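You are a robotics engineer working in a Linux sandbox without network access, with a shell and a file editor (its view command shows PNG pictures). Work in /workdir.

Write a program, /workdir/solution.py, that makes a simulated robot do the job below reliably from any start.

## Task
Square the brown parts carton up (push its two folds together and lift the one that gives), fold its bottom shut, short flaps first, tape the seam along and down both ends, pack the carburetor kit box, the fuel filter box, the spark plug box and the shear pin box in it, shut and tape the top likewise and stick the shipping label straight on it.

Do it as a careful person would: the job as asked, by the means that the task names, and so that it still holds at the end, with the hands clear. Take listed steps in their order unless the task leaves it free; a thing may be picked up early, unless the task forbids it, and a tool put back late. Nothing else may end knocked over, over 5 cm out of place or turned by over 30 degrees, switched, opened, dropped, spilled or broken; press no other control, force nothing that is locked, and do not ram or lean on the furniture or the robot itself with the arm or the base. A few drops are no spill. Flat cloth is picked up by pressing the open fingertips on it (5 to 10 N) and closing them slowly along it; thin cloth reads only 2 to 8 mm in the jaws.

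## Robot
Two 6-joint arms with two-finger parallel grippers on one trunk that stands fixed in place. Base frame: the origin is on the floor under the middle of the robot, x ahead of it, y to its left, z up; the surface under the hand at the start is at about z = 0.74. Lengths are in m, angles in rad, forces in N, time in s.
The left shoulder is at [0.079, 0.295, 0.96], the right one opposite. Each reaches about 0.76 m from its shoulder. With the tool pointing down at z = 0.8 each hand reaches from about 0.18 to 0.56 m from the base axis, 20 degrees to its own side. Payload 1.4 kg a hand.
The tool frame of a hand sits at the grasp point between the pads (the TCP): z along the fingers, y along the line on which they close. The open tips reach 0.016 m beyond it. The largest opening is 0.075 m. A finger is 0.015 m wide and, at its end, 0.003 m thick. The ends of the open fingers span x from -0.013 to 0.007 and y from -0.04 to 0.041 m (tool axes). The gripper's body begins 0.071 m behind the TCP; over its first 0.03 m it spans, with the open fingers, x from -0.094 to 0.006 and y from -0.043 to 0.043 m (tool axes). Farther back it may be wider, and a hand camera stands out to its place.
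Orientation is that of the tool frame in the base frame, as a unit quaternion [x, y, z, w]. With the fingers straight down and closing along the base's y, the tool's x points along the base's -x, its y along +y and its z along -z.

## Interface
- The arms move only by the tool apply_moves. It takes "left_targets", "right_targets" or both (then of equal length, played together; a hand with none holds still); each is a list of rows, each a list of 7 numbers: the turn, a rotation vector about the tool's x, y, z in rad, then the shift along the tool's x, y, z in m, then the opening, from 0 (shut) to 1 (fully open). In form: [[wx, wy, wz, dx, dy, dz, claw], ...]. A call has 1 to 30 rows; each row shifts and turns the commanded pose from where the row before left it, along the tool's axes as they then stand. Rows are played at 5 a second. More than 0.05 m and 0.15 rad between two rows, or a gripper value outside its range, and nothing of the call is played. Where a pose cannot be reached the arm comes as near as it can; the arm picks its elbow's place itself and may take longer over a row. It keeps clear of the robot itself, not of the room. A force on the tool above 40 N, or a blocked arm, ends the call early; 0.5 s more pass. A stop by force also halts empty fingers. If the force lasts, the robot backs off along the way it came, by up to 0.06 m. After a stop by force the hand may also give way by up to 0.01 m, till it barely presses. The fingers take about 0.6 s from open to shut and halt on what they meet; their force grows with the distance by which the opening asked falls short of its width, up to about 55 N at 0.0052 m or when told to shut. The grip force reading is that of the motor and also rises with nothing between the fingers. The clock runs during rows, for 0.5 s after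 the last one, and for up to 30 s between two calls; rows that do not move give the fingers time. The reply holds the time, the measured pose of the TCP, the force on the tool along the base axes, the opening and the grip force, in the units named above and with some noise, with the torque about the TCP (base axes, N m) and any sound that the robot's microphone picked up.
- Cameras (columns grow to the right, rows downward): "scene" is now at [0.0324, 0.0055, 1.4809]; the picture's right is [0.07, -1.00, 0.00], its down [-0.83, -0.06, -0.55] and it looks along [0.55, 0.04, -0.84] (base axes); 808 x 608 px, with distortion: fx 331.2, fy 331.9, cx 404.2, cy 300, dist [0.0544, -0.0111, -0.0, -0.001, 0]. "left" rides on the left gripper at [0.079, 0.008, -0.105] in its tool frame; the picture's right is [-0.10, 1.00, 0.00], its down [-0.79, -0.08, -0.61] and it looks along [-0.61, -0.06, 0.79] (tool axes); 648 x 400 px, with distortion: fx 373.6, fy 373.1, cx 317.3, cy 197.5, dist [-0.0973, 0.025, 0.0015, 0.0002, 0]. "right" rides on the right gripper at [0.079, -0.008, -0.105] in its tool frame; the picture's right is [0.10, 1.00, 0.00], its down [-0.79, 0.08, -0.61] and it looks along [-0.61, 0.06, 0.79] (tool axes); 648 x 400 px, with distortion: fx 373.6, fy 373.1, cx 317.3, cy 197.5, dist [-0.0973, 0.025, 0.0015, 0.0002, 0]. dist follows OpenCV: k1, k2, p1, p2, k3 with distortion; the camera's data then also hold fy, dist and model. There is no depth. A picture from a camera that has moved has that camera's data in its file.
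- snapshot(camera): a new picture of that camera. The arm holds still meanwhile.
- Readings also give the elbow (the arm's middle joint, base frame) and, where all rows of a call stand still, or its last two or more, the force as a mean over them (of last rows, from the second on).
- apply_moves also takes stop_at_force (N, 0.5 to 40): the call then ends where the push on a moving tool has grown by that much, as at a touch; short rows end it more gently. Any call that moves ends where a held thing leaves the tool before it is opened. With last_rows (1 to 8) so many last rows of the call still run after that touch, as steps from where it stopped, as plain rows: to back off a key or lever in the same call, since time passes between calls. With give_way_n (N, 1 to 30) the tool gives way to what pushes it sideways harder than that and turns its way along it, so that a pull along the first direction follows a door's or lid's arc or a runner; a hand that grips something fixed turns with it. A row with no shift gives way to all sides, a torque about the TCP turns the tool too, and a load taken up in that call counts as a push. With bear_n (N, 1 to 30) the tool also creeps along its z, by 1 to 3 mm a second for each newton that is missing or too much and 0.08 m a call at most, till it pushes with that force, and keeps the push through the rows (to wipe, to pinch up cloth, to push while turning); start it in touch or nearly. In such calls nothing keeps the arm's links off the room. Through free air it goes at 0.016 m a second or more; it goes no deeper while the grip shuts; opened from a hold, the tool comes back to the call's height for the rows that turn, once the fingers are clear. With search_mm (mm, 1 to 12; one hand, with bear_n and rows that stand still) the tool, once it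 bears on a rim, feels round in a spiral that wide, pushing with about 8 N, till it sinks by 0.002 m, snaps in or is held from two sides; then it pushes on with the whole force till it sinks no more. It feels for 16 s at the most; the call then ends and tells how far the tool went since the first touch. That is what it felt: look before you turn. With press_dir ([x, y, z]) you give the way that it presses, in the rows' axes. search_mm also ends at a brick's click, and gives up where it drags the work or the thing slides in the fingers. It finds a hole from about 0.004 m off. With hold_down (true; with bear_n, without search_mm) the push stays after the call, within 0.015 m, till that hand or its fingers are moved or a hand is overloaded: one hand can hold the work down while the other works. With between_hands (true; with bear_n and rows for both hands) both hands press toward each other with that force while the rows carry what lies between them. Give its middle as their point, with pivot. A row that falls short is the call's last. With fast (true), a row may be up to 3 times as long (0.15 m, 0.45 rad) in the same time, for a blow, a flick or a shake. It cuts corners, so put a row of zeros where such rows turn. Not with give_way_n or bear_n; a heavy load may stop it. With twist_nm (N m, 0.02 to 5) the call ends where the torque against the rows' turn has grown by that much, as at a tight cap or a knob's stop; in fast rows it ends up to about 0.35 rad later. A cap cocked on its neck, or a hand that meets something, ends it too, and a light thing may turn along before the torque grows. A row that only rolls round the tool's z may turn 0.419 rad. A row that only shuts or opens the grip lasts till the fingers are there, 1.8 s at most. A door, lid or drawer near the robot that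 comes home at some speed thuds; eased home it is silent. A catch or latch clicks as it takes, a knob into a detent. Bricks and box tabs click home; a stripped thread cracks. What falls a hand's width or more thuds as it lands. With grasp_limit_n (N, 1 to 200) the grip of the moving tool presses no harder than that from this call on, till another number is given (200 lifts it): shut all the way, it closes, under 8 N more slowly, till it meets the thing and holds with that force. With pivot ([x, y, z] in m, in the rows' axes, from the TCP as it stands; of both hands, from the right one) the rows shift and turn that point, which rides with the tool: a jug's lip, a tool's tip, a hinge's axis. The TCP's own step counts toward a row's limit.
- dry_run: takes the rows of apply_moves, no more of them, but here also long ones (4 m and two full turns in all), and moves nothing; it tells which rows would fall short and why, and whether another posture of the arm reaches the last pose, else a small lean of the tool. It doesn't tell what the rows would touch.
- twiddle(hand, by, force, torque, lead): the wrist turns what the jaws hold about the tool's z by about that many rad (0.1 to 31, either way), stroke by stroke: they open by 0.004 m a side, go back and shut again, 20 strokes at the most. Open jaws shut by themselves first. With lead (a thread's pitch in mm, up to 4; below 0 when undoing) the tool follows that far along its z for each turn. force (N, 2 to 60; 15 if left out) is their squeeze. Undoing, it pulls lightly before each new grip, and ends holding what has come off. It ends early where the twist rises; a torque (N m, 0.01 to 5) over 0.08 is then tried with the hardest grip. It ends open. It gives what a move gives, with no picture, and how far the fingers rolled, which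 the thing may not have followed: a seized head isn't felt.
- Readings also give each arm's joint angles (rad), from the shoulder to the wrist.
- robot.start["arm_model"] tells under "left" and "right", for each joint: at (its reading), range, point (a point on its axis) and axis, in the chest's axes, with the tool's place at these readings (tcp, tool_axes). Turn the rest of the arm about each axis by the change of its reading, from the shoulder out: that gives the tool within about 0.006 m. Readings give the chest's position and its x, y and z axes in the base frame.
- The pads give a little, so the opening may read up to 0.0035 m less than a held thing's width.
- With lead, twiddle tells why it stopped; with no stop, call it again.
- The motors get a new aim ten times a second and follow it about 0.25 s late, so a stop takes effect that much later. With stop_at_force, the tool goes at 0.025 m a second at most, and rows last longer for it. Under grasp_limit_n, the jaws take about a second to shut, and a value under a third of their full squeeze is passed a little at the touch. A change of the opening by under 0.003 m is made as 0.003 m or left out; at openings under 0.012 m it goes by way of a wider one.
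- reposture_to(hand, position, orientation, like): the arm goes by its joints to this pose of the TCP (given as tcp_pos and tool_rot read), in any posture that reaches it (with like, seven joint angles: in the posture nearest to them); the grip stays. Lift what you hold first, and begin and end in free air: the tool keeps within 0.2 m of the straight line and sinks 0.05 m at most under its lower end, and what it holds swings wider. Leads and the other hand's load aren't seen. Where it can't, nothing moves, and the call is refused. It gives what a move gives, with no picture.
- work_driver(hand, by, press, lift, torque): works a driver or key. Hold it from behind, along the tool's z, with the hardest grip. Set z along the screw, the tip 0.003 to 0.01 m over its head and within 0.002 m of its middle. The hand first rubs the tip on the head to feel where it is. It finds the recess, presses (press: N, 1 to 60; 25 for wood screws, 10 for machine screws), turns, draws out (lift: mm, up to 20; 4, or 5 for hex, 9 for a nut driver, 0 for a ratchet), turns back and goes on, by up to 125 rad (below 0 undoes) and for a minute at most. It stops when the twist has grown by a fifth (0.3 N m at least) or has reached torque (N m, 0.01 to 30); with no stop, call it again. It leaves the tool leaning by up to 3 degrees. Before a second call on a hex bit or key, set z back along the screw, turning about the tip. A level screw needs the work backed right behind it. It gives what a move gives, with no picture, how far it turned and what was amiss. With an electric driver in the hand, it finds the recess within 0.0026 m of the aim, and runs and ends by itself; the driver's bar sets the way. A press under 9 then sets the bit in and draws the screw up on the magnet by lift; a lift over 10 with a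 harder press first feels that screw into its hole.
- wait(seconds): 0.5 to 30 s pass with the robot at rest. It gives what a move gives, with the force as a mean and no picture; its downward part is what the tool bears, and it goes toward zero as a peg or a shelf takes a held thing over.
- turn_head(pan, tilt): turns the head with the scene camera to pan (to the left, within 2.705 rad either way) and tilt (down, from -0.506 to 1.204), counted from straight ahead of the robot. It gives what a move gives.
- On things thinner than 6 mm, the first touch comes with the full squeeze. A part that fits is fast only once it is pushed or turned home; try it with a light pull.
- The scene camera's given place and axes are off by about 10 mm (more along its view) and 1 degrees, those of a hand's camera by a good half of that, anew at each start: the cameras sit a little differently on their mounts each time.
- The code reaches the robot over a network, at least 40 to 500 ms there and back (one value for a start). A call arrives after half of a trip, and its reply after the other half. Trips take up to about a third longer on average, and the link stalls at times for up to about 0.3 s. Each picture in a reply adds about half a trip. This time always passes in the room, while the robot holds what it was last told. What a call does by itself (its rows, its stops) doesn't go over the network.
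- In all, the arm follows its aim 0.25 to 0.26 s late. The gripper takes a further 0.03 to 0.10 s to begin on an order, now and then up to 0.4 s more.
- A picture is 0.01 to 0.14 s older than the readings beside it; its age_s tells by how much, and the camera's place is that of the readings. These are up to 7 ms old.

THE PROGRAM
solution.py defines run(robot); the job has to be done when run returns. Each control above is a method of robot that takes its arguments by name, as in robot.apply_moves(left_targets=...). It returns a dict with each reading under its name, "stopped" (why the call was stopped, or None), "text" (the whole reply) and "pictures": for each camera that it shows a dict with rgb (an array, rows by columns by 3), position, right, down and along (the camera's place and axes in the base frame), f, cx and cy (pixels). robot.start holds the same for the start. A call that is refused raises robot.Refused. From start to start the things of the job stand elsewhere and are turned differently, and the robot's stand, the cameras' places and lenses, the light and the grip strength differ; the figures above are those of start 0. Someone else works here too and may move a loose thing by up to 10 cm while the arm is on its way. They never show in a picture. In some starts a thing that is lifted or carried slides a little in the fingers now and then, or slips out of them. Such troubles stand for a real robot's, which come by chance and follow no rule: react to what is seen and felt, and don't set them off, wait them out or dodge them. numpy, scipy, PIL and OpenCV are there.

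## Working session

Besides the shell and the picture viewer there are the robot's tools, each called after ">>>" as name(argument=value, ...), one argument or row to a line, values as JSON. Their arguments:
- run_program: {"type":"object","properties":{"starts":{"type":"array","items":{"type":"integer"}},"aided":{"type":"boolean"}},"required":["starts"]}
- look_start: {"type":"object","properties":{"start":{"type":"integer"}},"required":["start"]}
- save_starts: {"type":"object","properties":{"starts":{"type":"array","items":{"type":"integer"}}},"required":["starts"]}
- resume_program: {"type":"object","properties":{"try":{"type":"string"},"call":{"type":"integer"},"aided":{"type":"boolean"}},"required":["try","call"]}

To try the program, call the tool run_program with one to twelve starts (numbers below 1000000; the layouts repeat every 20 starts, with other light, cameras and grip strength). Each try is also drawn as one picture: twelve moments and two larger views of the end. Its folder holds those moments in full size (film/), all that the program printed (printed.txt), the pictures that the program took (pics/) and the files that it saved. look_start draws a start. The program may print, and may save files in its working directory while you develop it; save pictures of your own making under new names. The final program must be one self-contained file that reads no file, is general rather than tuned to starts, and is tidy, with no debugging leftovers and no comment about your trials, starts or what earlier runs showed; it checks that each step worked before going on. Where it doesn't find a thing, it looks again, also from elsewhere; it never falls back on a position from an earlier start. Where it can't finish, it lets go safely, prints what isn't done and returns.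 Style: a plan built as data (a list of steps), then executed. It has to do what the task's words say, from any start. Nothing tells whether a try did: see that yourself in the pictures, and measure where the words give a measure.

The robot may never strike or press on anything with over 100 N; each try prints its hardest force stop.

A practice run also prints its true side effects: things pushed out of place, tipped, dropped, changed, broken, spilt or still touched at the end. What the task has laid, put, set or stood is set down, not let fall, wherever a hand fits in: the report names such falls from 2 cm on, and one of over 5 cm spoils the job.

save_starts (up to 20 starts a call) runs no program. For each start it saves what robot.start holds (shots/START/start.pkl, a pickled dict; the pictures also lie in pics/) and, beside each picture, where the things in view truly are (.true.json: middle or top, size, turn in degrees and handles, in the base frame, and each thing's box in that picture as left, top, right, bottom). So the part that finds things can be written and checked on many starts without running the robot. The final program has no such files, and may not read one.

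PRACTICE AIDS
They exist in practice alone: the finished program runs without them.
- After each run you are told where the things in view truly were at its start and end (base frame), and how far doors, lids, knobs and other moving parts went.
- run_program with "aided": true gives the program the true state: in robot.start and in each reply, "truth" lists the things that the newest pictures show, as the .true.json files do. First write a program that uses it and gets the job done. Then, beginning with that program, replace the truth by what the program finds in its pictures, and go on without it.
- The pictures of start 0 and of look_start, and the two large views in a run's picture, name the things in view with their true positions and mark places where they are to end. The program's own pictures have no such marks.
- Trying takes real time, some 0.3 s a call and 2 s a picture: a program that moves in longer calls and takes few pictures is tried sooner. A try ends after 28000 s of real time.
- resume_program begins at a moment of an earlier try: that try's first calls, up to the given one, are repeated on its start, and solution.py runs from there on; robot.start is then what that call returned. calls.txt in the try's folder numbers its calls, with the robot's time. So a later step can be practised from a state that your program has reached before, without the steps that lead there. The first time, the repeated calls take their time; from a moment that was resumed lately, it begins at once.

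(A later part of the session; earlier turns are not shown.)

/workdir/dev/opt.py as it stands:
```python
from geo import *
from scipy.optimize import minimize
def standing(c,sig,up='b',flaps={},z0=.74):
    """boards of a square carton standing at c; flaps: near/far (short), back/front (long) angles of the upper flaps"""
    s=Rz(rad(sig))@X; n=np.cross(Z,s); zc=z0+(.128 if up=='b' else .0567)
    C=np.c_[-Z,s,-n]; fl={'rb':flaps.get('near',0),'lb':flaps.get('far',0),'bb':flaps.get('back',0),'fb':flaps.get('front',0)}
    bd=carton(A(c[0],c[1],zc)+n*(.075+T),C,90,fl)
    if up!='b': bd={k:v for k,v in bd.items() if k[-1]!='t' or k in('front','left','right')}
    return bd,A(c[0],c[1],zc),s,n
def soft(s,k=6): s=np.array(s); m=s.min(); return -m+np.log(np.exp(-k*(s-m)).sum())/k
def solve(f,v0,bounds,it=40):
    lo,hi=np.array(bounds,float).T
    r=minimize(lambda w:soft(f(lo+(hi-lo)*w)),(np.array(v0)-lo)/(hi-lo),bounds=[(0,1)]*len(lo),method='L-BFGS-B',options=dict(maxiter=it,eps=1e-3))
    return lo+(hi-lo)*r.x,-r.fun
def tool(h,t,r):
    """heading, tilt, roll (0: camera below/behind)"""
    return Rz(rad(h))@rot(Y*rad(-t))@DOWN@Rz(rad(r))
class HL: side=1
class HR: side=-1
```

```bash
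cd /workdir; cat dev/lib.py; cat solution.py
```

```text
import math,time,pickle,json,os
import numpy as np, cv2
from scipy.spatial.transform import Rotation as Rot
np.set_printoptions(precision=4,suppress=True,linewidth=170)
A=lambda *a: np.array(a,float)
X,Y,Z=np.eye(3)
rad=math.radians; deg=math.degrees
def unit(v): v=np.asarray(v,float); return v/np.linalg.norm(v)
def rot(v): return Rot.from_rotvec(v).as_matrix()
def rotvec(R): return Rot.from_matrix(R).as_rotvec()
def Rz(a): return rot(Z*a)
def frame(z,x):
    z=unit(z); x=unit(np.asarray(x,float)-z*np.dot(x,z)); return np.c_[x,np.cross(z,x),z]
DOWN=frame(-Z,-X)
LO=A(-2.583,-1.536,.035,-1.536,.035,-2.059); HI=A(3.019,2.059,3.054,1.536,3.107,2.059)
def _rx(a): c,s=math.cos(a),math.sin(a); return np.array([[1,0,0],[0,c,-s],[0,s,c]])
def _ry(a): c,s=math.cos(a),math.sin(a); return np.array([[c,0,s],[0,1,0],[-s,0,c]])
def _rz(a): c,s=math.cos(a),math.sin(a); return np.array([[c,-s,0],[s,c,0],[0,0,1]])
T0=np.array([[0,0,1],[0,1,0],[-1,0,0.]])
def fk(side,q):
    """side +1 left, -1 right. returns tcp, R, joint points, axes"""
    R=_rz(-side*q[0]); p=A(.06,side*.3,.96); P=[p]; Ax=[-side*Z]
    p=p+R@A(.02,0,0); P.append(p); Ax.append(R[:,1]); R=R@_ry(q[1])
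    p=p+R@A(0,0,.264); P.append(p); Ax.append(R[:,1]); R=R@_ry(q[2]-math.pi/2)
    p=p+R@A(.245,0,.06); P.append(p); Ax.append(R[:,1]); R=R@_ry(q[3])
    p=p+R@A(.074,0,0); P.append(p); Ax.append(side*R[:,2]); R=R@_rz(side*(q[4]-math.pi/2))
    P.append(p); Ax.append(-side*R[:,0]); R=R@_rx(-side*q[5])
    return p+R@A(.1663,0,-.044),R@T0,np.array(P),np.array(Ax)
def ik_all(side,p,R):
    """closed form; list of joint vectors (not limited)"""
    w=p-R@A(.044,0,.1663); d=w-A(.06,side*.3,.96); out=[]
    yaw=math.atan2(d[1],d[0]); r=math.hypot(d[0],d[1])-.02; h=d[2]
    M=_rz(-yaw)@R@T0.T
    psi=math.asin(max(-1,min(1,M[1,0]))); pitch=math.atan2(-M[2,0],M[0,0])
    for pitch in (pitch,):
        N=_rz(-psi)@_ry(-pitch)@M; roll=math.atan2(N[2,1],N[1,1])
        a=r-.074*math.cos(pitch); b=h+.074*math.sin(pitch)
        L1=.264;L2=math.hypot(.245,.06);D=math.hypot(a,b)
        c=(D*D-L1*L1-L2*L2)/(2*L1*L2)
        if abs(c)>1: continue
        e=math.acos(c); q2=math.atan2(a,b)-math.atan2(L2*math.sin(e),L1+L2*math.cos(e))
        q3=e+math.atan2(.06,.245)
        q4=pitch-q2-(q3-math.pi/2); q4=(q4+math.pi)%(2*math.pi)-math.pi
        out.append(A(-side*yaw,q2,q3,q4,math.pi/2+side*psi,-side*roll))
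    return out
def ik(side,p,R):
    s=ik_all(side,p,R); return s[0] if s else None
def margin(side,p,R):
    q=ik(side,p,R)
    if q is None: return -1.
    lo=LO.copy(); lo[2]=.3
    return float(min((q-lo).min(),(HI-q).min()))
class Hand:
    def __init__(s,name,side): s.name=name; s.side=side; s.grip=1.
class Bot:
    def __init__(s,robot):
        s.robot=robot; s.L=Hand('left',1); s.R=Hand('right',-1); s.n=0; s.truth={}
        s.logf=open('log.txt','a'); s.read(robot.start,True)
        for h in (s.L,s.R): h.grip=min(1.,h.open/.075) if h.force_grip<5 else 0.
        s.states={}
        if s.t>0:
            import glob
            best=None
            for f in sorted(glob.glob('/workdir/runs/*/state.pkl'))[::-1]:
                try: st=pickle.load(open(f,'rb'))
                except Exception: continue
                for t,v in st.items():
                    d=abs(t-s.t)*.001+np.linalg.norm(v['p'][0]-s.L.p)+np.linalg.norm(v['p'][1]-s.R.p)
                    if best is None or d<best[0]-1e-9: best=(d,v,f,t)
            if best and best[0]<.004:
                for h,c in zip((s.L,s.R),best[1]['c']): h.cp,h.cR,h.grip=c
                s.mem=best[1].get('mem',{}); s.truth={**best[1].get('truth',{}),**s.truth}
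                s.log('resumed',best[2],best[3],s.t,round(best[0],4))
            else: s.log('NO STATE FOUND')
    mem={}
    def keep(s):
        s.states[s.t]=dict(p=(s.L.p,s.R.p),c=[(h.cp,h.cR,h.grip) for h in (s.L,s.R)],mem=dict(s.mem),truth=dict(s.truth))
        pickle.dump(s.states,open('state.pkl','wb'))
    def log(s,*a): print(*a,file=s.logf,flush=True)
    def read(s,r,sync=False):
        s.last=r
        if r.get('truth'): s.truth.update({t['name'].replace('brown parts ',''):t for t in r['truth']})
        if 'left_tcp_pos' not in r: return r
        s.t=r['t']
        for h in (s.L,s.R):
            n=h.name; h.p=np.array(r[n+'_tcp_pos']); h.Rm=Rot.from_quat(r[n+'_tool_rot']).as_matrix()
            h.F=np.array(r[n+'_force']); h.T=np.array(r[n+'_ft_torque']); h.open=r[n+'_opening']; h.force_grip=r[n+'_grasp_force']
            h.q=np.delete(r[n+'_joint angles'],2)
            if sync: h.cp,h.cR=h.p.copy(),h.Rm.copy()
        return r
    def extra(s,r):
        std=('t:','left_','right_','chest','head pan','left joints allow','right joints allow','stops so far','stopped in')
        return ' | '.join(l for l in r['text'].split('\n') if not l.startswith(std))
    def path(s,h,wps,step,turn,n_min=None):
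        p,R,g=h.cp,h.cR,h.grip; segs=[]
        for w in wps:
            p1=p if w[0] is None else np.asarray(w[0],float); R1=R if len(w)<2 or w[1] is None else w[1]; g1=g if len(w)<3 or w[2] is None else w[2]
            n=max(1,math.ceil(np.linalg.norm(p1-p)/step-1e-6),math.ceil(np.linalg.norm(rotvec(R.T@R1))/turn-1e-6))
            segs.append([p,R,p1,R1,g1,n]); p,R,g=p1,R1,g1
        return segs
    def move(s,L=None,R=None,step=.03,turn=.12,tag='',**kw):
        """L,R: lists of (p,R,grip) waypoints."""
        job={h:s.path(h,w,step,turn) for h,w in ((s.L,L),(s.R,R)) if w}
        if len(job)==2 and len(job[s.L])==len(job[s.R]):
            for a,b in zip(job[s.L],job[s.R]): a[5]=b[5]=max(a[5],b[5])
        poses={}
        for h,segs in job.items():
            poses[h]=[]
            for p,Ra,p1,R1,g,n in segs:
                w=rotvec(Ra.T@R1)
                poses[h]+=[(p+(p1-p)*k/n,Ra@rot(w*k/n),g) for k in range(1,n+1)]
        N=max(len(v) for v in poses.values())
        for v in poses.values(): v+=[v[-1]]*(N-len(v))
        for i in range(0,N,30):
            args={}
            for h,v in poses.items():
                rows=[]
                for p,Rr,g in v[i:i+30]:
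                    rows.append([*rotvec(h.cR.T@Rr),*(h.cR.T@(p-h.cp)),float(g)]); h.cp,h.cR,h.grip=p,Rr,g
                args[h.name+'_targets']=[[float(x) for x in r] for r in rows]
            r=s.read(s.robot.apply_moves(**args,**kw)); s.n+=1
            s.report(tag,poses.keys(),r)
            for h in poses:
                if r['stopped'] or any(k.startswith(h.name+' hand out of reach') for k in r) or any(k in kw for k in('bear_n','give_way_n')): h.cp,h.cR=h.p.copy(),h.Rm.copy()
            s.keep()
            if r['stopped'] or any('hand out of reach' in k for k in r): break
        return r
    def report(s,tag,hands,r):
        I=lambda v:','.join(str(int(round(x))) for x in v)
        s.log(f'#{s.n} {tag}',*[f'{h.name[0].upper()} {I(h.p*1e3)} e{I((h.p-h.cp)*1e3)} F{I(h.F)} o{h.open*1e3:.0f}' for h in hands],(r['stopped'] or '')[:90],s.extra(r)[:200],'|',s.cstr())
    def go(s,h,p=None,R=None,g=None,**kw):
        return s.move(**{'L' if h is s.L else 'R':[(p,R,g)]},**kw)
    def via(s,h,wps,**kw): return s.move(**{'L' if h is s.L else 'R':wps},**kw)
    def repost(s,h,p,R,tag=''):
        q=ik(h.side,p,R); kw={} if q is None else dict(like=[float(x) for x in np.insert(q,2,0)])
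        r=s.read(s.robot.reposture_to(hand=h.name,position=[float(x) for x in p],orientation=[float(x) for x in Rot.from_matrix(R).as_quat()],**kw)); s.n+=1
        h.cp,h.cR=np.array(p,float),R; s.report('repost '+tag,[h],r); s.keep(); return r
    def wait(s,t=.5):
        r=s.read(s.robot.wait(seconds=t)); s.n+=1; s.report('wait',[s.L,s.R],r); s.keep(); return r
    def head(s,pan,tilt): s.n+=1; return s.read(s.robot.turn_head(pan=pan,tilt=tilt))
    def snap(s,cam='scene',tag=''):
        r=s.read(s.robot.snapshot(camera=cam)); s.n+=1; pic=r['pictures'][cam]
        s.log(f'#{s.n} snap {cam} {tag}',s.cstr()); s.keep()
        pickle.dump(dict(pic=pic,truth=r.get('truth'),L=(s.L.p,s.L.Rm,s.L.q,s.L.open),R=(s.R.p,s.R.Rm,s.R.q,s.R.open)),open(f'snap_{s.n:03d}_{cam}_{tag}.pkl','wb'))
        return pic
    def cstr(s):
        out=[]
        for t in s.last.get('truth') or []:
            n=t['name']
            if n=='brown parts carton': out.append(f"C{[round(x*1e3) for x in t['centre']]}y{t['yaw']:.0f}t{t['tilt']}".replace(' ',''))
            elif 'now' in t and abs(t['now'])>1.5 and 'back wall' not in n: out.append(f"{''.join(w[0] for w in n.split()[3:])}{t['now']:.{int(abs(t['now'])<10)}f}")
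        return ' '.join(sorted(out))
CAM={1:A(.079,.008,-.105),-1:A(.079,-.008,-.105)}
def look_pose(side,target,dist,along,up_hint):
    """tool pose that puts the camera at dist from the target, looking along 'along'"""
    al=unit(A(-.61,-.06*side,.79)); dn=unit(A(-.79,-.08*side,-.61))
    Ct=frame(al,dn); Cw=frame(along,up_hint); R=Cw@Ct.T
    return np.asarray(target)-unit(along)*dist-R@CAM[side],R
def project(pic,P):
    P=np.atleast_2d(P)-pic['position']; x=P@pic['right'];y=P@pic['down'];z=P@pic['along']
    x=x/z;y=y/z;k1,k2,p1,p2,k3=pic['dist'];r2=x*x+y*y;f=1+k1*r2+k2*r2*r2+k3*r2**3
    return np.c_[pic['cx']+pic['f']*(x*f+2*p1*x*y+p2*(r2+2*x*x)),pic['cy']+pic['fy']*(y*f+p1*(r2+2*y*y)+2*p2*x*y)]
def rays(pic,uv):
    K=np.array([[pic['f'],0,pic['cx']],[0,pic['fy'],pic['cy']],[0,0,1]])
    n=cv2.undistortPoints(np.asarray(uv,float).reshape(-1,1,2),K,np.array(pic['dist'],float)).reshape(-1,2)
    return n[:,:1]*pic['right']+n[:,1:]*pic['down']+pic['along']
def on_plane(pic,uv,z):
    d=rays(pic,uv); return pic['position']+d*((z-pic['position'][2])/d[:,2:])

def tipto(P,R): return np.asarray(P)-R[:,2]*.016
def tip(h): return h.p+h.Rm[:,2]*.016
KJ=A(80,80,80,10,10,10)
def jac(side,q,point=None):
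    p,R,P,Ax=fk(side,q); pt=p if point is None else point
    return np.vstack([np.cross(Ax,pt-P).T,Ax.T])
def loaded(side,p,R,F,at=None,M=(0,0,0)):
    """command pose under which the hand rests at (p,R) while it exerts force F at point 'at' (default: tip)"""
    q=ik(side,p,R); at=p+R[:,2]*.016 if at is None else at
    dq=jac(side,q,at).T@np.r_[F,M]/KJ
    return fk(side,q+dq)[:2]
def felt(h,at=None):
    q=ik(h.side,h.p,h.Rm); tau=(ik(h.side,h.cp,h.cR)-q)*KJ
    w=1/A(.4,1,.8,.08,.08,.06); J=jac(h.side,q,tip(h) if at is None else at)[:3]
    return np.linalg.lstsq(J.T*w[:,None],tau*w,rcond=None)[0]
def aim(head,tilt,x):
    """tool pointing 'tilt' deg from straight down toward heading 'head' deg, tool x as near to x as it can be"""
    h,t=rad(head),rad(tilt)
    return frame(A(math.sin(t)*math.cos(h),math.sin(t)*math.sin(h),-math.cos(t)),x)
TIP=A(0,0,.016)
def press(h,P,R,F,g=None,pt=TIP):
    """waypoint: tool point pt rests at P, pushing with F"""
    return (*loaded(h.side,P-R@pt,R,np.asarray(F,float),at=P),g)
def at(P,R,g=None,pt=TIP): return (P-R@pt,R,g)
def where(h,pt=TIP): return h.p+h.Rm@pt
def blade(head,tilt,n,xs):
    """tool z by heading and tilt, closing direction as near to n as it can be, x on the side of xs"""
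    z=aim(head,tilt,X+.3*Y)[:,2]; x=np.cross(n,z); return frame(z,x*np.sign(x@xs))
def cframe(b):
    t=b.truth['carton']; c=A(*t['centre']); C=Rz(rad(t['yaw']+90)); c[2]=.74
    return C,lambda bb,a,z: c+C@A(bb,a,z)
def sweep(b,h,pt,R,H,e0,e1,r,goal,Fr,Ft,lead=12,g=None,other=None,tag='sw',step=.01,n=14):
    """closed-loop arc about H; other(F) gives the other hand's waypoint"""
    for i in range(n):
        d=where(h,pt)-H; ph=deg(math.atan2(d@e1,d@e0))
        if ph>goal-2: return True
        if i and ph-last<.4*lead: Ft=min(Ft+1,14)
        last=ph
        a=rad(min(ph+lead,goal+2)); m=(a+rad(ph))/2
        er=lambda a:math.cos(a)*e0+math.sin(a)*e1
        F=Ft*er(m+math.pi/2)-Fr*er(m)
        job={h.name[0].upper():[press(h,H+r*er(a),R,F,g,pt)]}
        if other: job['R' if h is b.L else 'L']=[other(F)]
        b.move(**job,step=step,tag=tag)
        d=where(h,pt)-H; b.log('    felt',felt(h,where(h,pt)).round(1),Ft,round(deg(math.atan2(d@e1,d@e0))),round(math.hypot(d@e0,d@e1)*1e3))
    return False
import sys; sys.path.insert(0,'/workdir/dev')
from stages import *
def run(robot):
    b=Bot(robot); L,R=b.L,b.R
    try:
        b.snap('scene'); c,sg=(.40,-.02),-32
        shift(b,c,sg,.866,first=False); b.snap('scene')
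        quarter(b,c,sg,.866,.935,.849)
        quarter(b,c,sg,.849,.895,.80)
        two(b,[clasp(c,sg,.88,0,30,.05,0,False),clasp(c,sg,.96,0,0,.10,0,False)]); b.snap('scene')
    except Abort: b.snap('scene')
```

```bash
cd /workdir; cat dev/stages.py
```

```text
from opt import *
class Abort(Exception): pass
def ok(b):
    r=b.last
    if r.get('stopped') or any('hand out of reach' in k for k in r): raise Abort()
def raise_flap(b):
    L,R=b.L,b.R; C,W=cframe(b)
    RL=C@aim(-100,42,-X); RR=C@blade(15,28,A(.906,0,.42),-Y)
    pt=A(0,-.0375*np.sign(RR[0,1]),.016); a0=-.15; P=W(.02,-.14,0)
    b.move(R=[at(W(-.15,-.25,.1),RR,1,pt),at(W(-.15,-.25,.1),RR,1,pt),at(W(-.16,a0,.03),RR,1,pt)],L=[at(P+A(0,.03,.1),RL,0),at(P+Z*.03,RL),at(P+Z*.03,RL)]); ok(b)
    b.move(R=[at(W(-.16,a0,-.012),RR,1,pt),at(W(-.16,a0,-.010),RR,1,pt)],L=[at(P+Z*.003,RL),press(L,P+Z*.012,RL,(0,0,-18))],step=.01,tag='down'); ok(b)
    z0=where(R,pt)[2]-.74; PL=tip(L)
    b.move(R=[at(W(-.135,a0,z0-.005),RR,1,pt),press(R,W(-.135,a0,z0),RR,C@A(6,0,-3),1,pt)],L=[press(L,PL,RL,(0,0,-18)),press(L,PL,RL,C@A(-4,0,-18))],step=.006,tag='slide'); ok(b)
    b0=(C.T@(where(R,pt)-W(0,0,0)))[0]; H=W(b0+.075,a0,z0)
    sweep(b,R,pt,RR,H,-C[:,0],Z,.075,72,4,7,lead=12,g=1,other=lambda F:press(L,PL,RL,A(-.6*F[0],-.6*F[1],-18)))
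    b.move(R=[at(W(-.11,a0,.06),RR,1,pt),at(W(-.15,a0,.05),RR,1,pt)],L=[press(L,PL,RL,(0,0,-10)),at(PL+Z*.01,RL)],step=.015); ok(b)
    b.via(L,[at(W(0,.06,.15),RL)]); b.snap('scene')
def pinch(b):
    L,R=b.L,b.R; C,W=cframe(b)
    H=W(-.053,-.045,.009); p,Rm=back_frame_tool(H,C,46)
    b.via(R,[(p-Rm[:,2]*.055,Rm,.85)]); ok(b); b.snap('right')
    b.via(R,[(p,Rm,.85)],step=.01); ok(b); b.snap('right')
    b.via(R,[(p,Rm,0)]); ok(b); b.snap('right')
def open_up(b,be=36):
    L,R=b.L,b.R
    Lp,Rp,H,B,B0=twist(0,be,-.05)
    b.move(L=[(Lp[0]+A(0,.08,.03),Lp[1],0),Lp],R=[(R.cp+Z*.08,R.cR,0),Rp]); ok(b); b.snap('scene')
    for us in ((0,.1,.2,.3),(.4,.5,.6),(.7,.8,.9),(1,),):
        tw=[twist(u,be,.015*u) for u in us]
        b.move(L=[t[0] for t in tw],R=[t[1] for t in tw],step=.02,tag='twist'); ok(b); b.snap('scene')
    t=twist(1,be,.04); b.move(L=[t[0]],R=[t[1]],step=.01,tag='twist'); ok(b); b.snap('scene')
def let_go(b,be=36):
    Lp,Rp,H,B,B0=twist(1,be)
    b.via(b.L,[at(H+B0@rot(X*rad(k))@A(.035,.105,.005),Lp[1],0) for k in (20,40)]+[(Lp[0]+A(-.03,.15,.15),Lp[1],0)],step=.02); ok(b); b.snap('scene')
def stand(b,be=25):
    L,R=b.L,b.R
    Lp,Rp,H,B,B0=twist(1,36); H1,B1=stand_pose((.40,.0),-35,.77)
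    b.via(R,[(*back_frame_tool(H+(H1-H)*t,slerp(B,B1,t),36+(be-36)*t),0) for t in (.25,.5,.75,1)]); ok(b); b.snap('scene')
    H1,B1=stand_pose((.40,.0),-35,.735)
    b.via(R,[(*back_frame_tool(H1,B1,be),0)],step=.01); ok(b); b.snap('scene')
def sframe(b):
    """standing carton from truth: centre of the walls, seam direction s (to far right), n (to far left)"""
    t=b.truth['carton']; f=A(*t['centre']); s=Rz(rad(t['yaw']))@X; s*=np.sign(s[0]); n=np.cross(Z,s)
    c=(f+A(*b.truth['carton back wall']['centre']))/2
    return c,s,n
def stand2(b,c,sig,be=35):
    L,R=b.L,b.R
    Lp,Rp,H,B,B0=twist(1,36); H1,B1=stand_pose(c,sig,.775)
    b.via(R,[(*back_frame_tool(H+(H1-H)*t,slerp(B,B1,t),36+(be-36)*t),0) for t in (.25,.5,.75,1)]); ok(b)
    H1,B1=stand_pose(c,sig,.735)
    b.via(R,[(*back_frame_tool(H1,B1,be),0)],step=.01); ok(b)
    H=H1+(R.p-R.cp)
    b.via(R,[(*loaded(-1,*back_frame_tool(H,B1,k),A(0,0,-5)),0) for k in (be,25,15,5)],step=.01); ok(b); b.snap('scene')
    p,Rm=R.p,R.Rm
    b.via(R,[(p,Rm,0),(p,Rm,.8),(p,Rm,.8),(p+Z*.03,Rm@rot(X*0),.8),(p+A(-.01,-.06,.06),aim(40,25,-X),.8)],step=.015); ok(b); b.snap('scene')
def lean(s,t,x): return frame(-Z*math.cos(rad(t))+s*math.sin(rad(t)),x)
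def arcs(b,arms,goals,Ft=5,tag='arc',g_=(0,0)):
    """arms: (hand,H,inward,r,Rfun); goals: list of angle tuples"""
    job={}
    for i,(h,H,s,r,Rf) in enumerate(arms):
        job[h.name[0].upper()]=[press(h,H+r*(Z*math.cos(rad(g[i]))+s*math.sin(rad(g[i]))),Rf(g[i]),Ft*(s*math.cos(rad(g[i]))-Z*math.sin(rad(g[i]))),h.grip) for g in goals]
    b.move(**job,step=.012,tag=tag); ok(b)
def long_flaps(b,upto=(0,15,30,45,60,75,90)):
    L,R=b.L,b.R; c,s,n=sframe(b)
    if s[1]>0 and s[0]<.5: s,n=-s,-n
    HL=c+n*.083+Z*.053-s*.03; HR=c-n*.083+Z*.053-s*.03
    fL=lambda a:tool(-97,np.interp(a,[0,90],[56,44]),np.interp(a,[0,90],[-7,-42]))
    fR=lambda a:tool(np.interp(a,[0,90],[35,70]),np.interp(a,[0,90],[43,40]),np.interp(a,[0,90],[-3,-50]))
    arms=[(L,HL,-n,.052,fL),(R,HR,n,.052,fR)]
    b.move(L=[at(HL+n*.03+Z*.125,fL(0),0),at(HL+n*.03+Z*.05,fL(0),0)],R=[at(HR-n*.055+Z*.11,fR(0),0),at(HR-n*.05+Z*.045,fR(0),0)]); ok(b); b.snap('scene')
    arcs(b,arms,[(0,-10)],2)
    for a in upto[1:]: arcs(b,arms,[(a,a)],6)
    b.snap('scene')
def sframe2(b,sig=-50):
    c,s,n=sframe(b); s0=Rz(rad(sig))@X
    if s@s0<0: s=-s
    return c,s,np.cross(Z,s),deg(math.atan2(s[1],s[0]))
def tl(a,xs,*ps): return tool(*[np.interp(a,xs,[p[i] for p in ps]) for i in range(3)])
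def short_flaps(b,deep=128):
    L,R=b.L,b.R; c,s,n,sg=sframe2(b)
    HL=c-s*.107+Z*.049; HR=c+s*.107+Z*.049
    fL=lambda a:tl(a,[0,90,150],(sg,35,0),(sg,27,0),(sg,18,0))
    fR=lambda a:tl(a,[0,90,160],(77,41,0),(100,37,22),(75,27,-8))
    arms=[(L,HL,s,.05,fL),(R,HR,-s,.05,fR)]
    b.move(L=[at(HL-s*.05+Z*.11,fL(0),1),at(HL-s*.03+Z*.05,fL(0),1)],R=[at(HR+s*.05+Z*.11,aim(60,40,-X),0),at(HR+s*.035+Z*.05,fR(0),0)]); ok(b)
    arcs(b,arms,[(0,0)],2); arcs(b,arms,[(a,a) for a in (10,20,30,45)]); sq(b); arcs(b,arms,[(a,a) for a in (60,75,90)],6); sq(b)
    for g in (100,110,120,130,140):
        arcs(b,arms,[(g,g)],6)
        if min(b.truth[f'carton {k} bottom flap']['now'] for k in ('left','right'))>deep: break
    b.snap('scene')
    b.move(L=[at(HL+s*.045+Z*.01,fL(90)),at(HL+s*.03+Z*.05,fL(60)),at(HL+s*.01+Z*.11,fL(0))],R=[at(HR-s*.045+Z*.01,fR(90)),at(HR-s*.04+Z*.05,fR(60)),at(HR-s*.02+Z*.11,fR(0))],step=.02); ok(b); b.snap('scene')
def long2(b):
    L,R=b.L,b.R; c,s,n,sg=sframe2(b)
    HL=c+n*.079+Z*.053-s*.02; HR=c-n*.079+Z*.053-s*.0
    fL=lambda a:tl(a,[0,90],(-94,56,-7),(-94,44,-42)); fR=lambda a:tl(a,[0,90],(43,43,-3),(78,40,-50))
    RR=tool(sg+90,33,0); P=c+Z*.049-n*.035
    b.move(L=[at(HL+n*.04+Z*.125,fL(0),0),at(HL+n*.03+Z*.045,fL(0),0)],R=[at(P+Z*.09+n*.02,RR,1),at(P+Z*.045+n*.01,RR,1)]); ok(b); b.snap('right')
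    b.via(R,[at(P-Z*.015,RR,1),press(R,P-Z*.018,RR,(0,0,-8),1)],step=.012,tag='hold'); ok(b); b.snap('right')
    aL=(L,HL,-n,.047,fL); aR=(R,HR,n,.052,fR)
    arcs(b,[aL],[(0,)],2); arcs(b,[aL],[(10,),(20,),(30,)],6); b.snap('scene')
    arcs(b,[aL],[(40,)],6)
    b.via(R,[at(P+Z*.03-n*.01,RR,1),at(P+Z*.10-n*.04,RR,1),at(HR-n*.06+Z*.11,fR(0),0),at(HR-n*.055+Z*.045,fR(0),0)],step=.02); ok(b); b.snap('scene')
    aL=(L,HL,-n,.052,fL)
    for gs in ([(40,-10),(40,0),(40,15),(45,30)],[(50,45),(60,60)],[(75,75),(90,90)]): arcs(b,[aL,aR],gs,7)
    b.snap('scene')
def sq(b):
    if abs(b.truth['carton left wall']['now']-90)>12: raise Abort()
def fold(b,arms,goal,Ft=5,lead=14,n=20,wig=None,cap=10,tag='fold'):
    """closed-loop arcs. arms: (hand,H,inward,r,Rfun). wig: sideways direction for the first arm"""
    F=[Ft]*len(arms); Fr=[0.]*len(arms); last=None; goal=np.broadcast_to(goal,len(arms))
    for it in range(n):
        D=[tip(h)-H for h,H,s,r,Rf in arms]
        ph=np.array([deg(math.atan2(d@a[2],d[2])) for d,a in zip(D,arms)]); rr=[math.hypot(d@a[2],d[2]) for d,a in zip(D,arms)]
        b.log('    felt',ph.round(),(np.array(rr)*1e3).round(),F,np.round(Fr,1))
        if (ph>goal-3).all(): return True
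        job={}; tg=np.minimum(np.minimum(ph+lead,(ph-goal).min()+goal+2*lead),goal+2); stall=False
        for i,(h,H,s,r,Rf) in enumerate(arms):
            if last is not None and ph[i]-last[i]<.3*(ltg[i]-last[i]) and ltg[i]-last[i]>8: F[i]=min(cap,F[i]+1); stall=True
            Fr[i]=float(np.clip(Fr[i]+100*(r-rr[i]),-2.5,2.5))
        for i,(h,H,s,r,Rf) in enumerate(arms):
            er=lambda a:Z*math.cos(rad(a))+s*math.sin(rad(a)); m=(ph[i]+tg[i])/2
            side=[0] if wig is None or not stall or ph.max()<50 else [1,-.7,0]
            job[h.name[0].upper()]=[press(h,H+r*er(tg[i]),Rf(tg[i]),F[i]*er(m+90)+Fr[i]*er(m)+(0 if wig is None else wig*k*(1-2*i)),h.grip) for k in side]
        last,ltg=ph,tg
        b.move(**job,step=.012,tag=tag); ok(b)
    return False
def short_flaps(b,deep=130):
    L,R=b.L,b.R; c,s,n,sg=sframe2(b)
    HL=c-s*.109+Z*.049; HR=c+s*.109+Z*.049
    fL=lambda a:tl(a,[0,25,60],(sg+2,20,0),(sg+2,25,0),(sg+2,35,0))
    fR=lambda a:tl(a,[0,90,160],(77,41,0),(100,37,22),(75,27,-8))
    arms=[(L,HL,s,.055,fL),(R,HR,-s,.055,fR)]
    b.move(L=[at(HL-s*.06+Z*.11,tool(sg,40,0),1),at(HL-s*.04+Z*.055,fL(0),1)],R=[at(HR+s*.05+Z*.11,aim(60,40,-X),0),at(HR+s*.035+Z*.055,fR(0),0)]); ok(b)
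    arcs(b,arms,[(-5,-5)],2); fold(b,arms,45,4); sq(b); fold(b,arms,deep,5,wig=n*3,n=14)
    b.snap('scene')
    b.move(L=[at(HL+s*.045+Z*.01,fL(90)),at(HL+s*.03+Z*.05,fL(90)),at(HL+s*.01+Z*.11,fL(90))],R=[at(HR-s*.045+Z*.01,fR(90)),at(HR-s*.04+Z*.05,fR(60)),at(HR-s*.02+Z*.11,fR(0))],step=.02); ok(b); b.snap('scene')
    if min(b.truth[f'carton {k} bottom flap']['now'] for k in ('left','right'))<55: raise Abort()
KV=A(150,150,300)
def servo(b,goals,cap=11,gain=1.,its=1,tol=.004,tag='servo',step=.012):
    """goals: {hand:(P,R)}; each hand's push h.push is carried from call to call"""
    for it in range(its):
        job={h.name[0].upper():[press(h,P,R,h.push,h.grip)] for h,(P,R) in goals.items()}
        b.move(**job,step=step,tag=tag); ok(b); worst=0
        for h,(P,R) in goals.items():
            e=P-tip(h); worst=max(worst,np.linalg.norm(e)); F=h.push+gain*KV*e
            h.push=F*min(1,cap/max(1e-6,np.linalg.norm(F)))
        b.log('    felt',*[(h.name[0],((P-tip(h))*1e3).round(),h.push.round(1)) for h,(P,R) in goals.items()])
        if worst<tol: break
PARK_R=(A(.14,-.58,1.04),tool(-74,25,0),.8)
def gun_truth(b):
    t=b.truth['red tape gun']; return A(*t['handles'][0]),Rz(rad(t['yaw']))
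def turn_gun(b):
    R=b.R; o,G=gun_truth(b)
    gp,gR=gun_grip(0); P=o+G@gp; RG=G@gR
    b.via(R,[(P+Z*.15,RG,.8),(P+Z*.04,RG,.8)]); ok(b)
    b.via(R,[(P,RG,.8),(P,RG,.8)],step=.012); b.via(R,[(P,RG,0)]*3,tag='grip')
    b.via(R,[(P+Z*.04,RG,0)],step=.012,tag='lift')
    c=o+G@A(.1244,.024,0); c2=A(min(c[0],.42),c[1],c[2]); G2=Rz(rad(-90)); o2=c2-G2@A(.1244,.024,0)
    b.via(R,[((o+o2)/2+Z*.04,Rz(rad(-45))@gR,0),(o2+G2@gp+Z*.04,G2@gR,0)],tag='turn'); ok(b)
    b.via(R,[(o2+G2@gp,G2@gR,0)],step=.008,tag='set'); b.via(R,[(None,None,.8)]*3+[(o2+G2@gp+Z*.12,G2@gR,.8)])
    b.truth['red tape gun']=dict(handles=[o2+A(.002,.006,0)],yaw=-89,centre=None); b.via(R,[(A(.33,-.33,.95),DOWN,.8)]); b.snap('right'); b.log(b.truth['red tape gun'],o2)
def take_gun(b,tau=20):
    R=b.R; o,G=gun_truth(b); g=gun_grip2(tau); P=o+G@g[0]; RG=G@g[1]; b.head(0,1.0)
    b.via(R,[(P-RG[:,2]*.14,RG,.8),(P-RG[:,2]*.04,RG,.8)]); ok(b)
    b.via(R,[(P,RG,.8),(P,RG,.8)],step=.012); b.via(R,[(P,RG,0)]*3,tag='grip')
    return lift_gun(b,g)
def lift_gun(b,g):
    R=b.R; P0,G=gun_now(R,g)
    b.via(R,[gun_wp(P0+Z*.02,G,g),gun_wp(P0+Z*.1,G,g)],step=.015,tag='lift'); ok(b)
    b.via(R,[gun_wp(A(.46,-.45,.95),gun_frame(-90,70),g),gun_wp(A(.50,-.25,.93),gun_frame(-50,20),g)],tag='up'); ok(b)
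    return g
def straddle(b,ss=-.07):
    L=b.L; c,s,n,sg=sframe2(b); top=c+Z*.057+s*ss; RL=tool(sg,36,0)
    b.via(L,[at(top+Z*.08,RL,1),at(top+Z*.035,RL,1)]); ok(b)
    b.via(L,[press(L,top+Z*.015,RL,(0,0,-8),1),press(L,top+Z*.008,RL,(0,0,-11),1)],step=.012,tag='straddle'); ok(b)
    b.via(L,[press(L,top,RL,(0,0,-12),k) for k in (.9,.8,.7,.6,.5,.4,.4)],step=.012,tag='straddle'); ok(b)
def true_roller(b,g):
    t=b.truth['red tape gun']; h=A(*t['handles'][0]); d=A(*t['centre'])-h; P,G=gun_now(b.R,g)
    e=unit(A(.0937,.0177,0)); w=unit(G[:,2]-unit(d)*(G[:,2]@unit(d))); Gt=frame(w,d)@frame(Z,e).T
    return h+Gt@ROLLER,Gt
class Taper:
    use_true=False
    def __init__(t,b,g,h=.057):
        t.b=b; t.g=g; c,t.s,t.n,t.sg=sframe2(b); t.top=c+Z*h; t.dn=0; t.M=np.array([t.s,t.n,Z]); t.look()
    def look(t):
        b=t.b; P,G=gun_now(b.R,t.g); t.p=t.M@(P-t.top); t.gam=deg(math.atan2(G[:,0]@t.s,-G[2,0]))
        c,s,n,sg=sframe2(b); Pt,Gt=true_roller(b,t.g); d=Pt-c-Z*.057; t.tp=A(d@s,d@n,d[2])
        b.log('    roller',(t.p*1e3).round(),'true',(A(d@s,d@n,d[2])*1e3).round(),'gam',round(t.gam),'roll',round(deg(G[2,2])),round(deg(Gt[2,2])),'dn',round(t.dn*1e3),'c',(t.M@(c+Z*.057-t.top)*1e3).round(),round(sg-t.sg))
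    def to(t,ss,z,gam,Fs=0,Fz=0,step=.008):
        b=t.b; b.via(b.R,[gun_wp(t.top+t.s*ss+t.n*t.dn+Z*z,gun_frame(t.sg,gam),t.g,t.s*Fs-Z*Fz)],step=step); ok(b); t.look(); t.dn-=.7*(t.tp[1] if t.use_true else t.p[1])
def put_gun(b,g,o,yaw):
    R=b.R; G=Rz(rad(yaw)); P=A(o[0],o[1],.769)+G@ROLLER
    b.via(R,[gun_wp(A(.46,-.45,.95),gun_frame(-90,70),g),gun_wp(P+Z*.1,G,g),gun_wp(P+Z*.04,G,g)],tag='gdown'); ok(b)
    b.via(R,[gun_wp(P+Z*.01,G,g),gun_wp(P,G,g,w=0)],step=.008,tag='gset'); ok(b)
    p,Rm=R.p,R.Rm
    b.via(R,[(p,Rm,0),(p,Rm,.8),(p,Rm,.8),(p,Rm,.8),(p-Rm[:,2]*.12,Rm,.8)]); ok(b)
def grip2(c,sg,z,F,out=0,tilt=55,roll=0,g=1,w=0):
    """waypoints of both hands squeezing the long walls"""
    n=Rz(rad(sg))@Y; P=A(c[0],c[1],z); RR=tool(sg+90,tilt,roll); n=unit(n-RR[:,1]*(n@RR[:,1]))
    RL=tool(max(sg-90,-100),55+deg(-n[2])*.7,0)
    return press(HL,P+n*(.079+out),RL,-n*F+Z*w/2,0),press(HR,P-n*(.079+out),RR,n*F+Z*w/2,g)
def two(b,ws,**kw): b.move(L=[w[0] for w in ws],R=[w[1] for w in ws],**kw); ok(b)
def shift(b,c1,sg1,z):
    c,s,n,sg=sframe2(b,-30)
    two(b,[grip2(c,sg,z+.13,0,.05),grip2(c,sg,z,0,.03)],tag='near')
    two(b,[grip2(c,sg,z,0,.005),grip2(c,sg,z,5)],step=.01,tag='squeeze')
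    two(b,[grip2(c[:2]+(A(*c1)-c[:2])*k,sg+(sg1-sg)*k,z+.008,5) for k in (0,.5,1)]+[grip2(c1,sg1,z,5)],step=.012,tag='shift')
    two(b,[grip2(c1,sg1,z,0,.03)],step=.01,tag='free')
def turn_over(b,c1=(.40,-.02),sg1=0,F=6,sign=1):
    c,s,n,sg=sframe2(b,-30); z=.843
    two(b,[grip2(c,sg,z+.13,0,.05),grip2(c,sg,z,0,.03)],tag='near')
    two(b,[grip2(c,sg,z,0,.005),grip2(c,sg,z,F)],step=.01,tag='squeeze')
    two(b,[grip2(c,sg,z+.03,F,w=1),grip2(c1,sg1,.95,F,w=1)],step=.012,tag='lift'); b.snap('scene')
    G=lambda z,r,F=F,out=0,w=1: grip2(c1,sg1,z,F,out,55+15*math.sin(rad(r)),sign*r,1,w)
    for k in (45,90,135,180): two(b,[G(.95,k-j) for j in (30,15,0)],step=.012,turn=.1,tag='roll'); b.snap('scene')
    two(b,[G(.85,180)],step=.012,tag='lower'); two(b,[G(.818,180,w=0)],step=.008,tag='set'); b.snap('scene')
    two(b,[G(.82,180,0,.03,0)],step=.01,tag='free'); two(b,[G(.97,180,0,.06,0)]); b.snap('scene')
def clasp(c,sg,z,F,a=0,out=0,w=0,both=True,tilt=40):
    """both hands on the long walls, swung by a deg about the axis through them"""
    n=Rz(rad(sg))@Y; P=A(c[0],c[1],z); T=rot(n*rad(a))
    RR=T@tool(sg+90,tilt,0); RL=T@tool(sg-90,tilt,0) if both else tool(max(sg-90,-100),tilt,0)
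    return press(HL,P+n*(.079+out),RL,-n*F+Z*w/2,1 if both else 0),press(HR,P-n*(.079+out),RR,n*F+Z*w/2,1)
def shift(b,c1,sg1,z,F=8,first=True):
    c,s,n,sg=sframe2(b,-30); G=lambda c,sg,z,F,out=0,w=0: clasp(c,sg,z,F,0,out,w,False)
    two(b,[G(c,sg,z+.10,0,.05),G(c,sg,z,0,.025)][0 if first else 1:],tag='near')
    two(b,[G(c,sg,z,0,.005),G(c,sg,z,F)],step=.012,tag='squeeze')
    two(b,[G(c[:2]+(A(*c1)-c[:2])*k,sg+(sg1-sg)*k,z+.02,F,0,1) for k in (0,.5,1)]+[G(c1,sg1,z,F)],step=.012,tag='shift')
    two(b,[G(c1,sg1,z,0,.025)],step=.012,tag='free')
def quarter(b,c,sg,z0,zm,z1,F=8):
    G=lambda z,F,a,out=0,w=0: clasp(c,sg,z,F,a,out,w,False)
    two(b,[G(z0,0,a,.03) for a in (0,-42)],tag='near')
    two(b,[G(z0,0,-42,.005),G(z0,F,-42)],step=.012,tag='squeeze')
    two(b,[G((z0+zm)/2,F,-42,0,1),G(zm,F,-30,0,1)],step=.012,tag='lift'); b.snap('scene')
    two(b,[G(zm,F,a,0,1) for a in (-15,0,15,30,48)],step=.012,turn=.1,tag='turn'); b.snap('scene')
    two(b,[G(z1+.02,F,48,0,1),G(z1-.008,F,48)],step=.01,tag='set')
    two(b,[G(z1-.004,0,48,.03)],step=.012,tag='free'); b.snap('scene')
```

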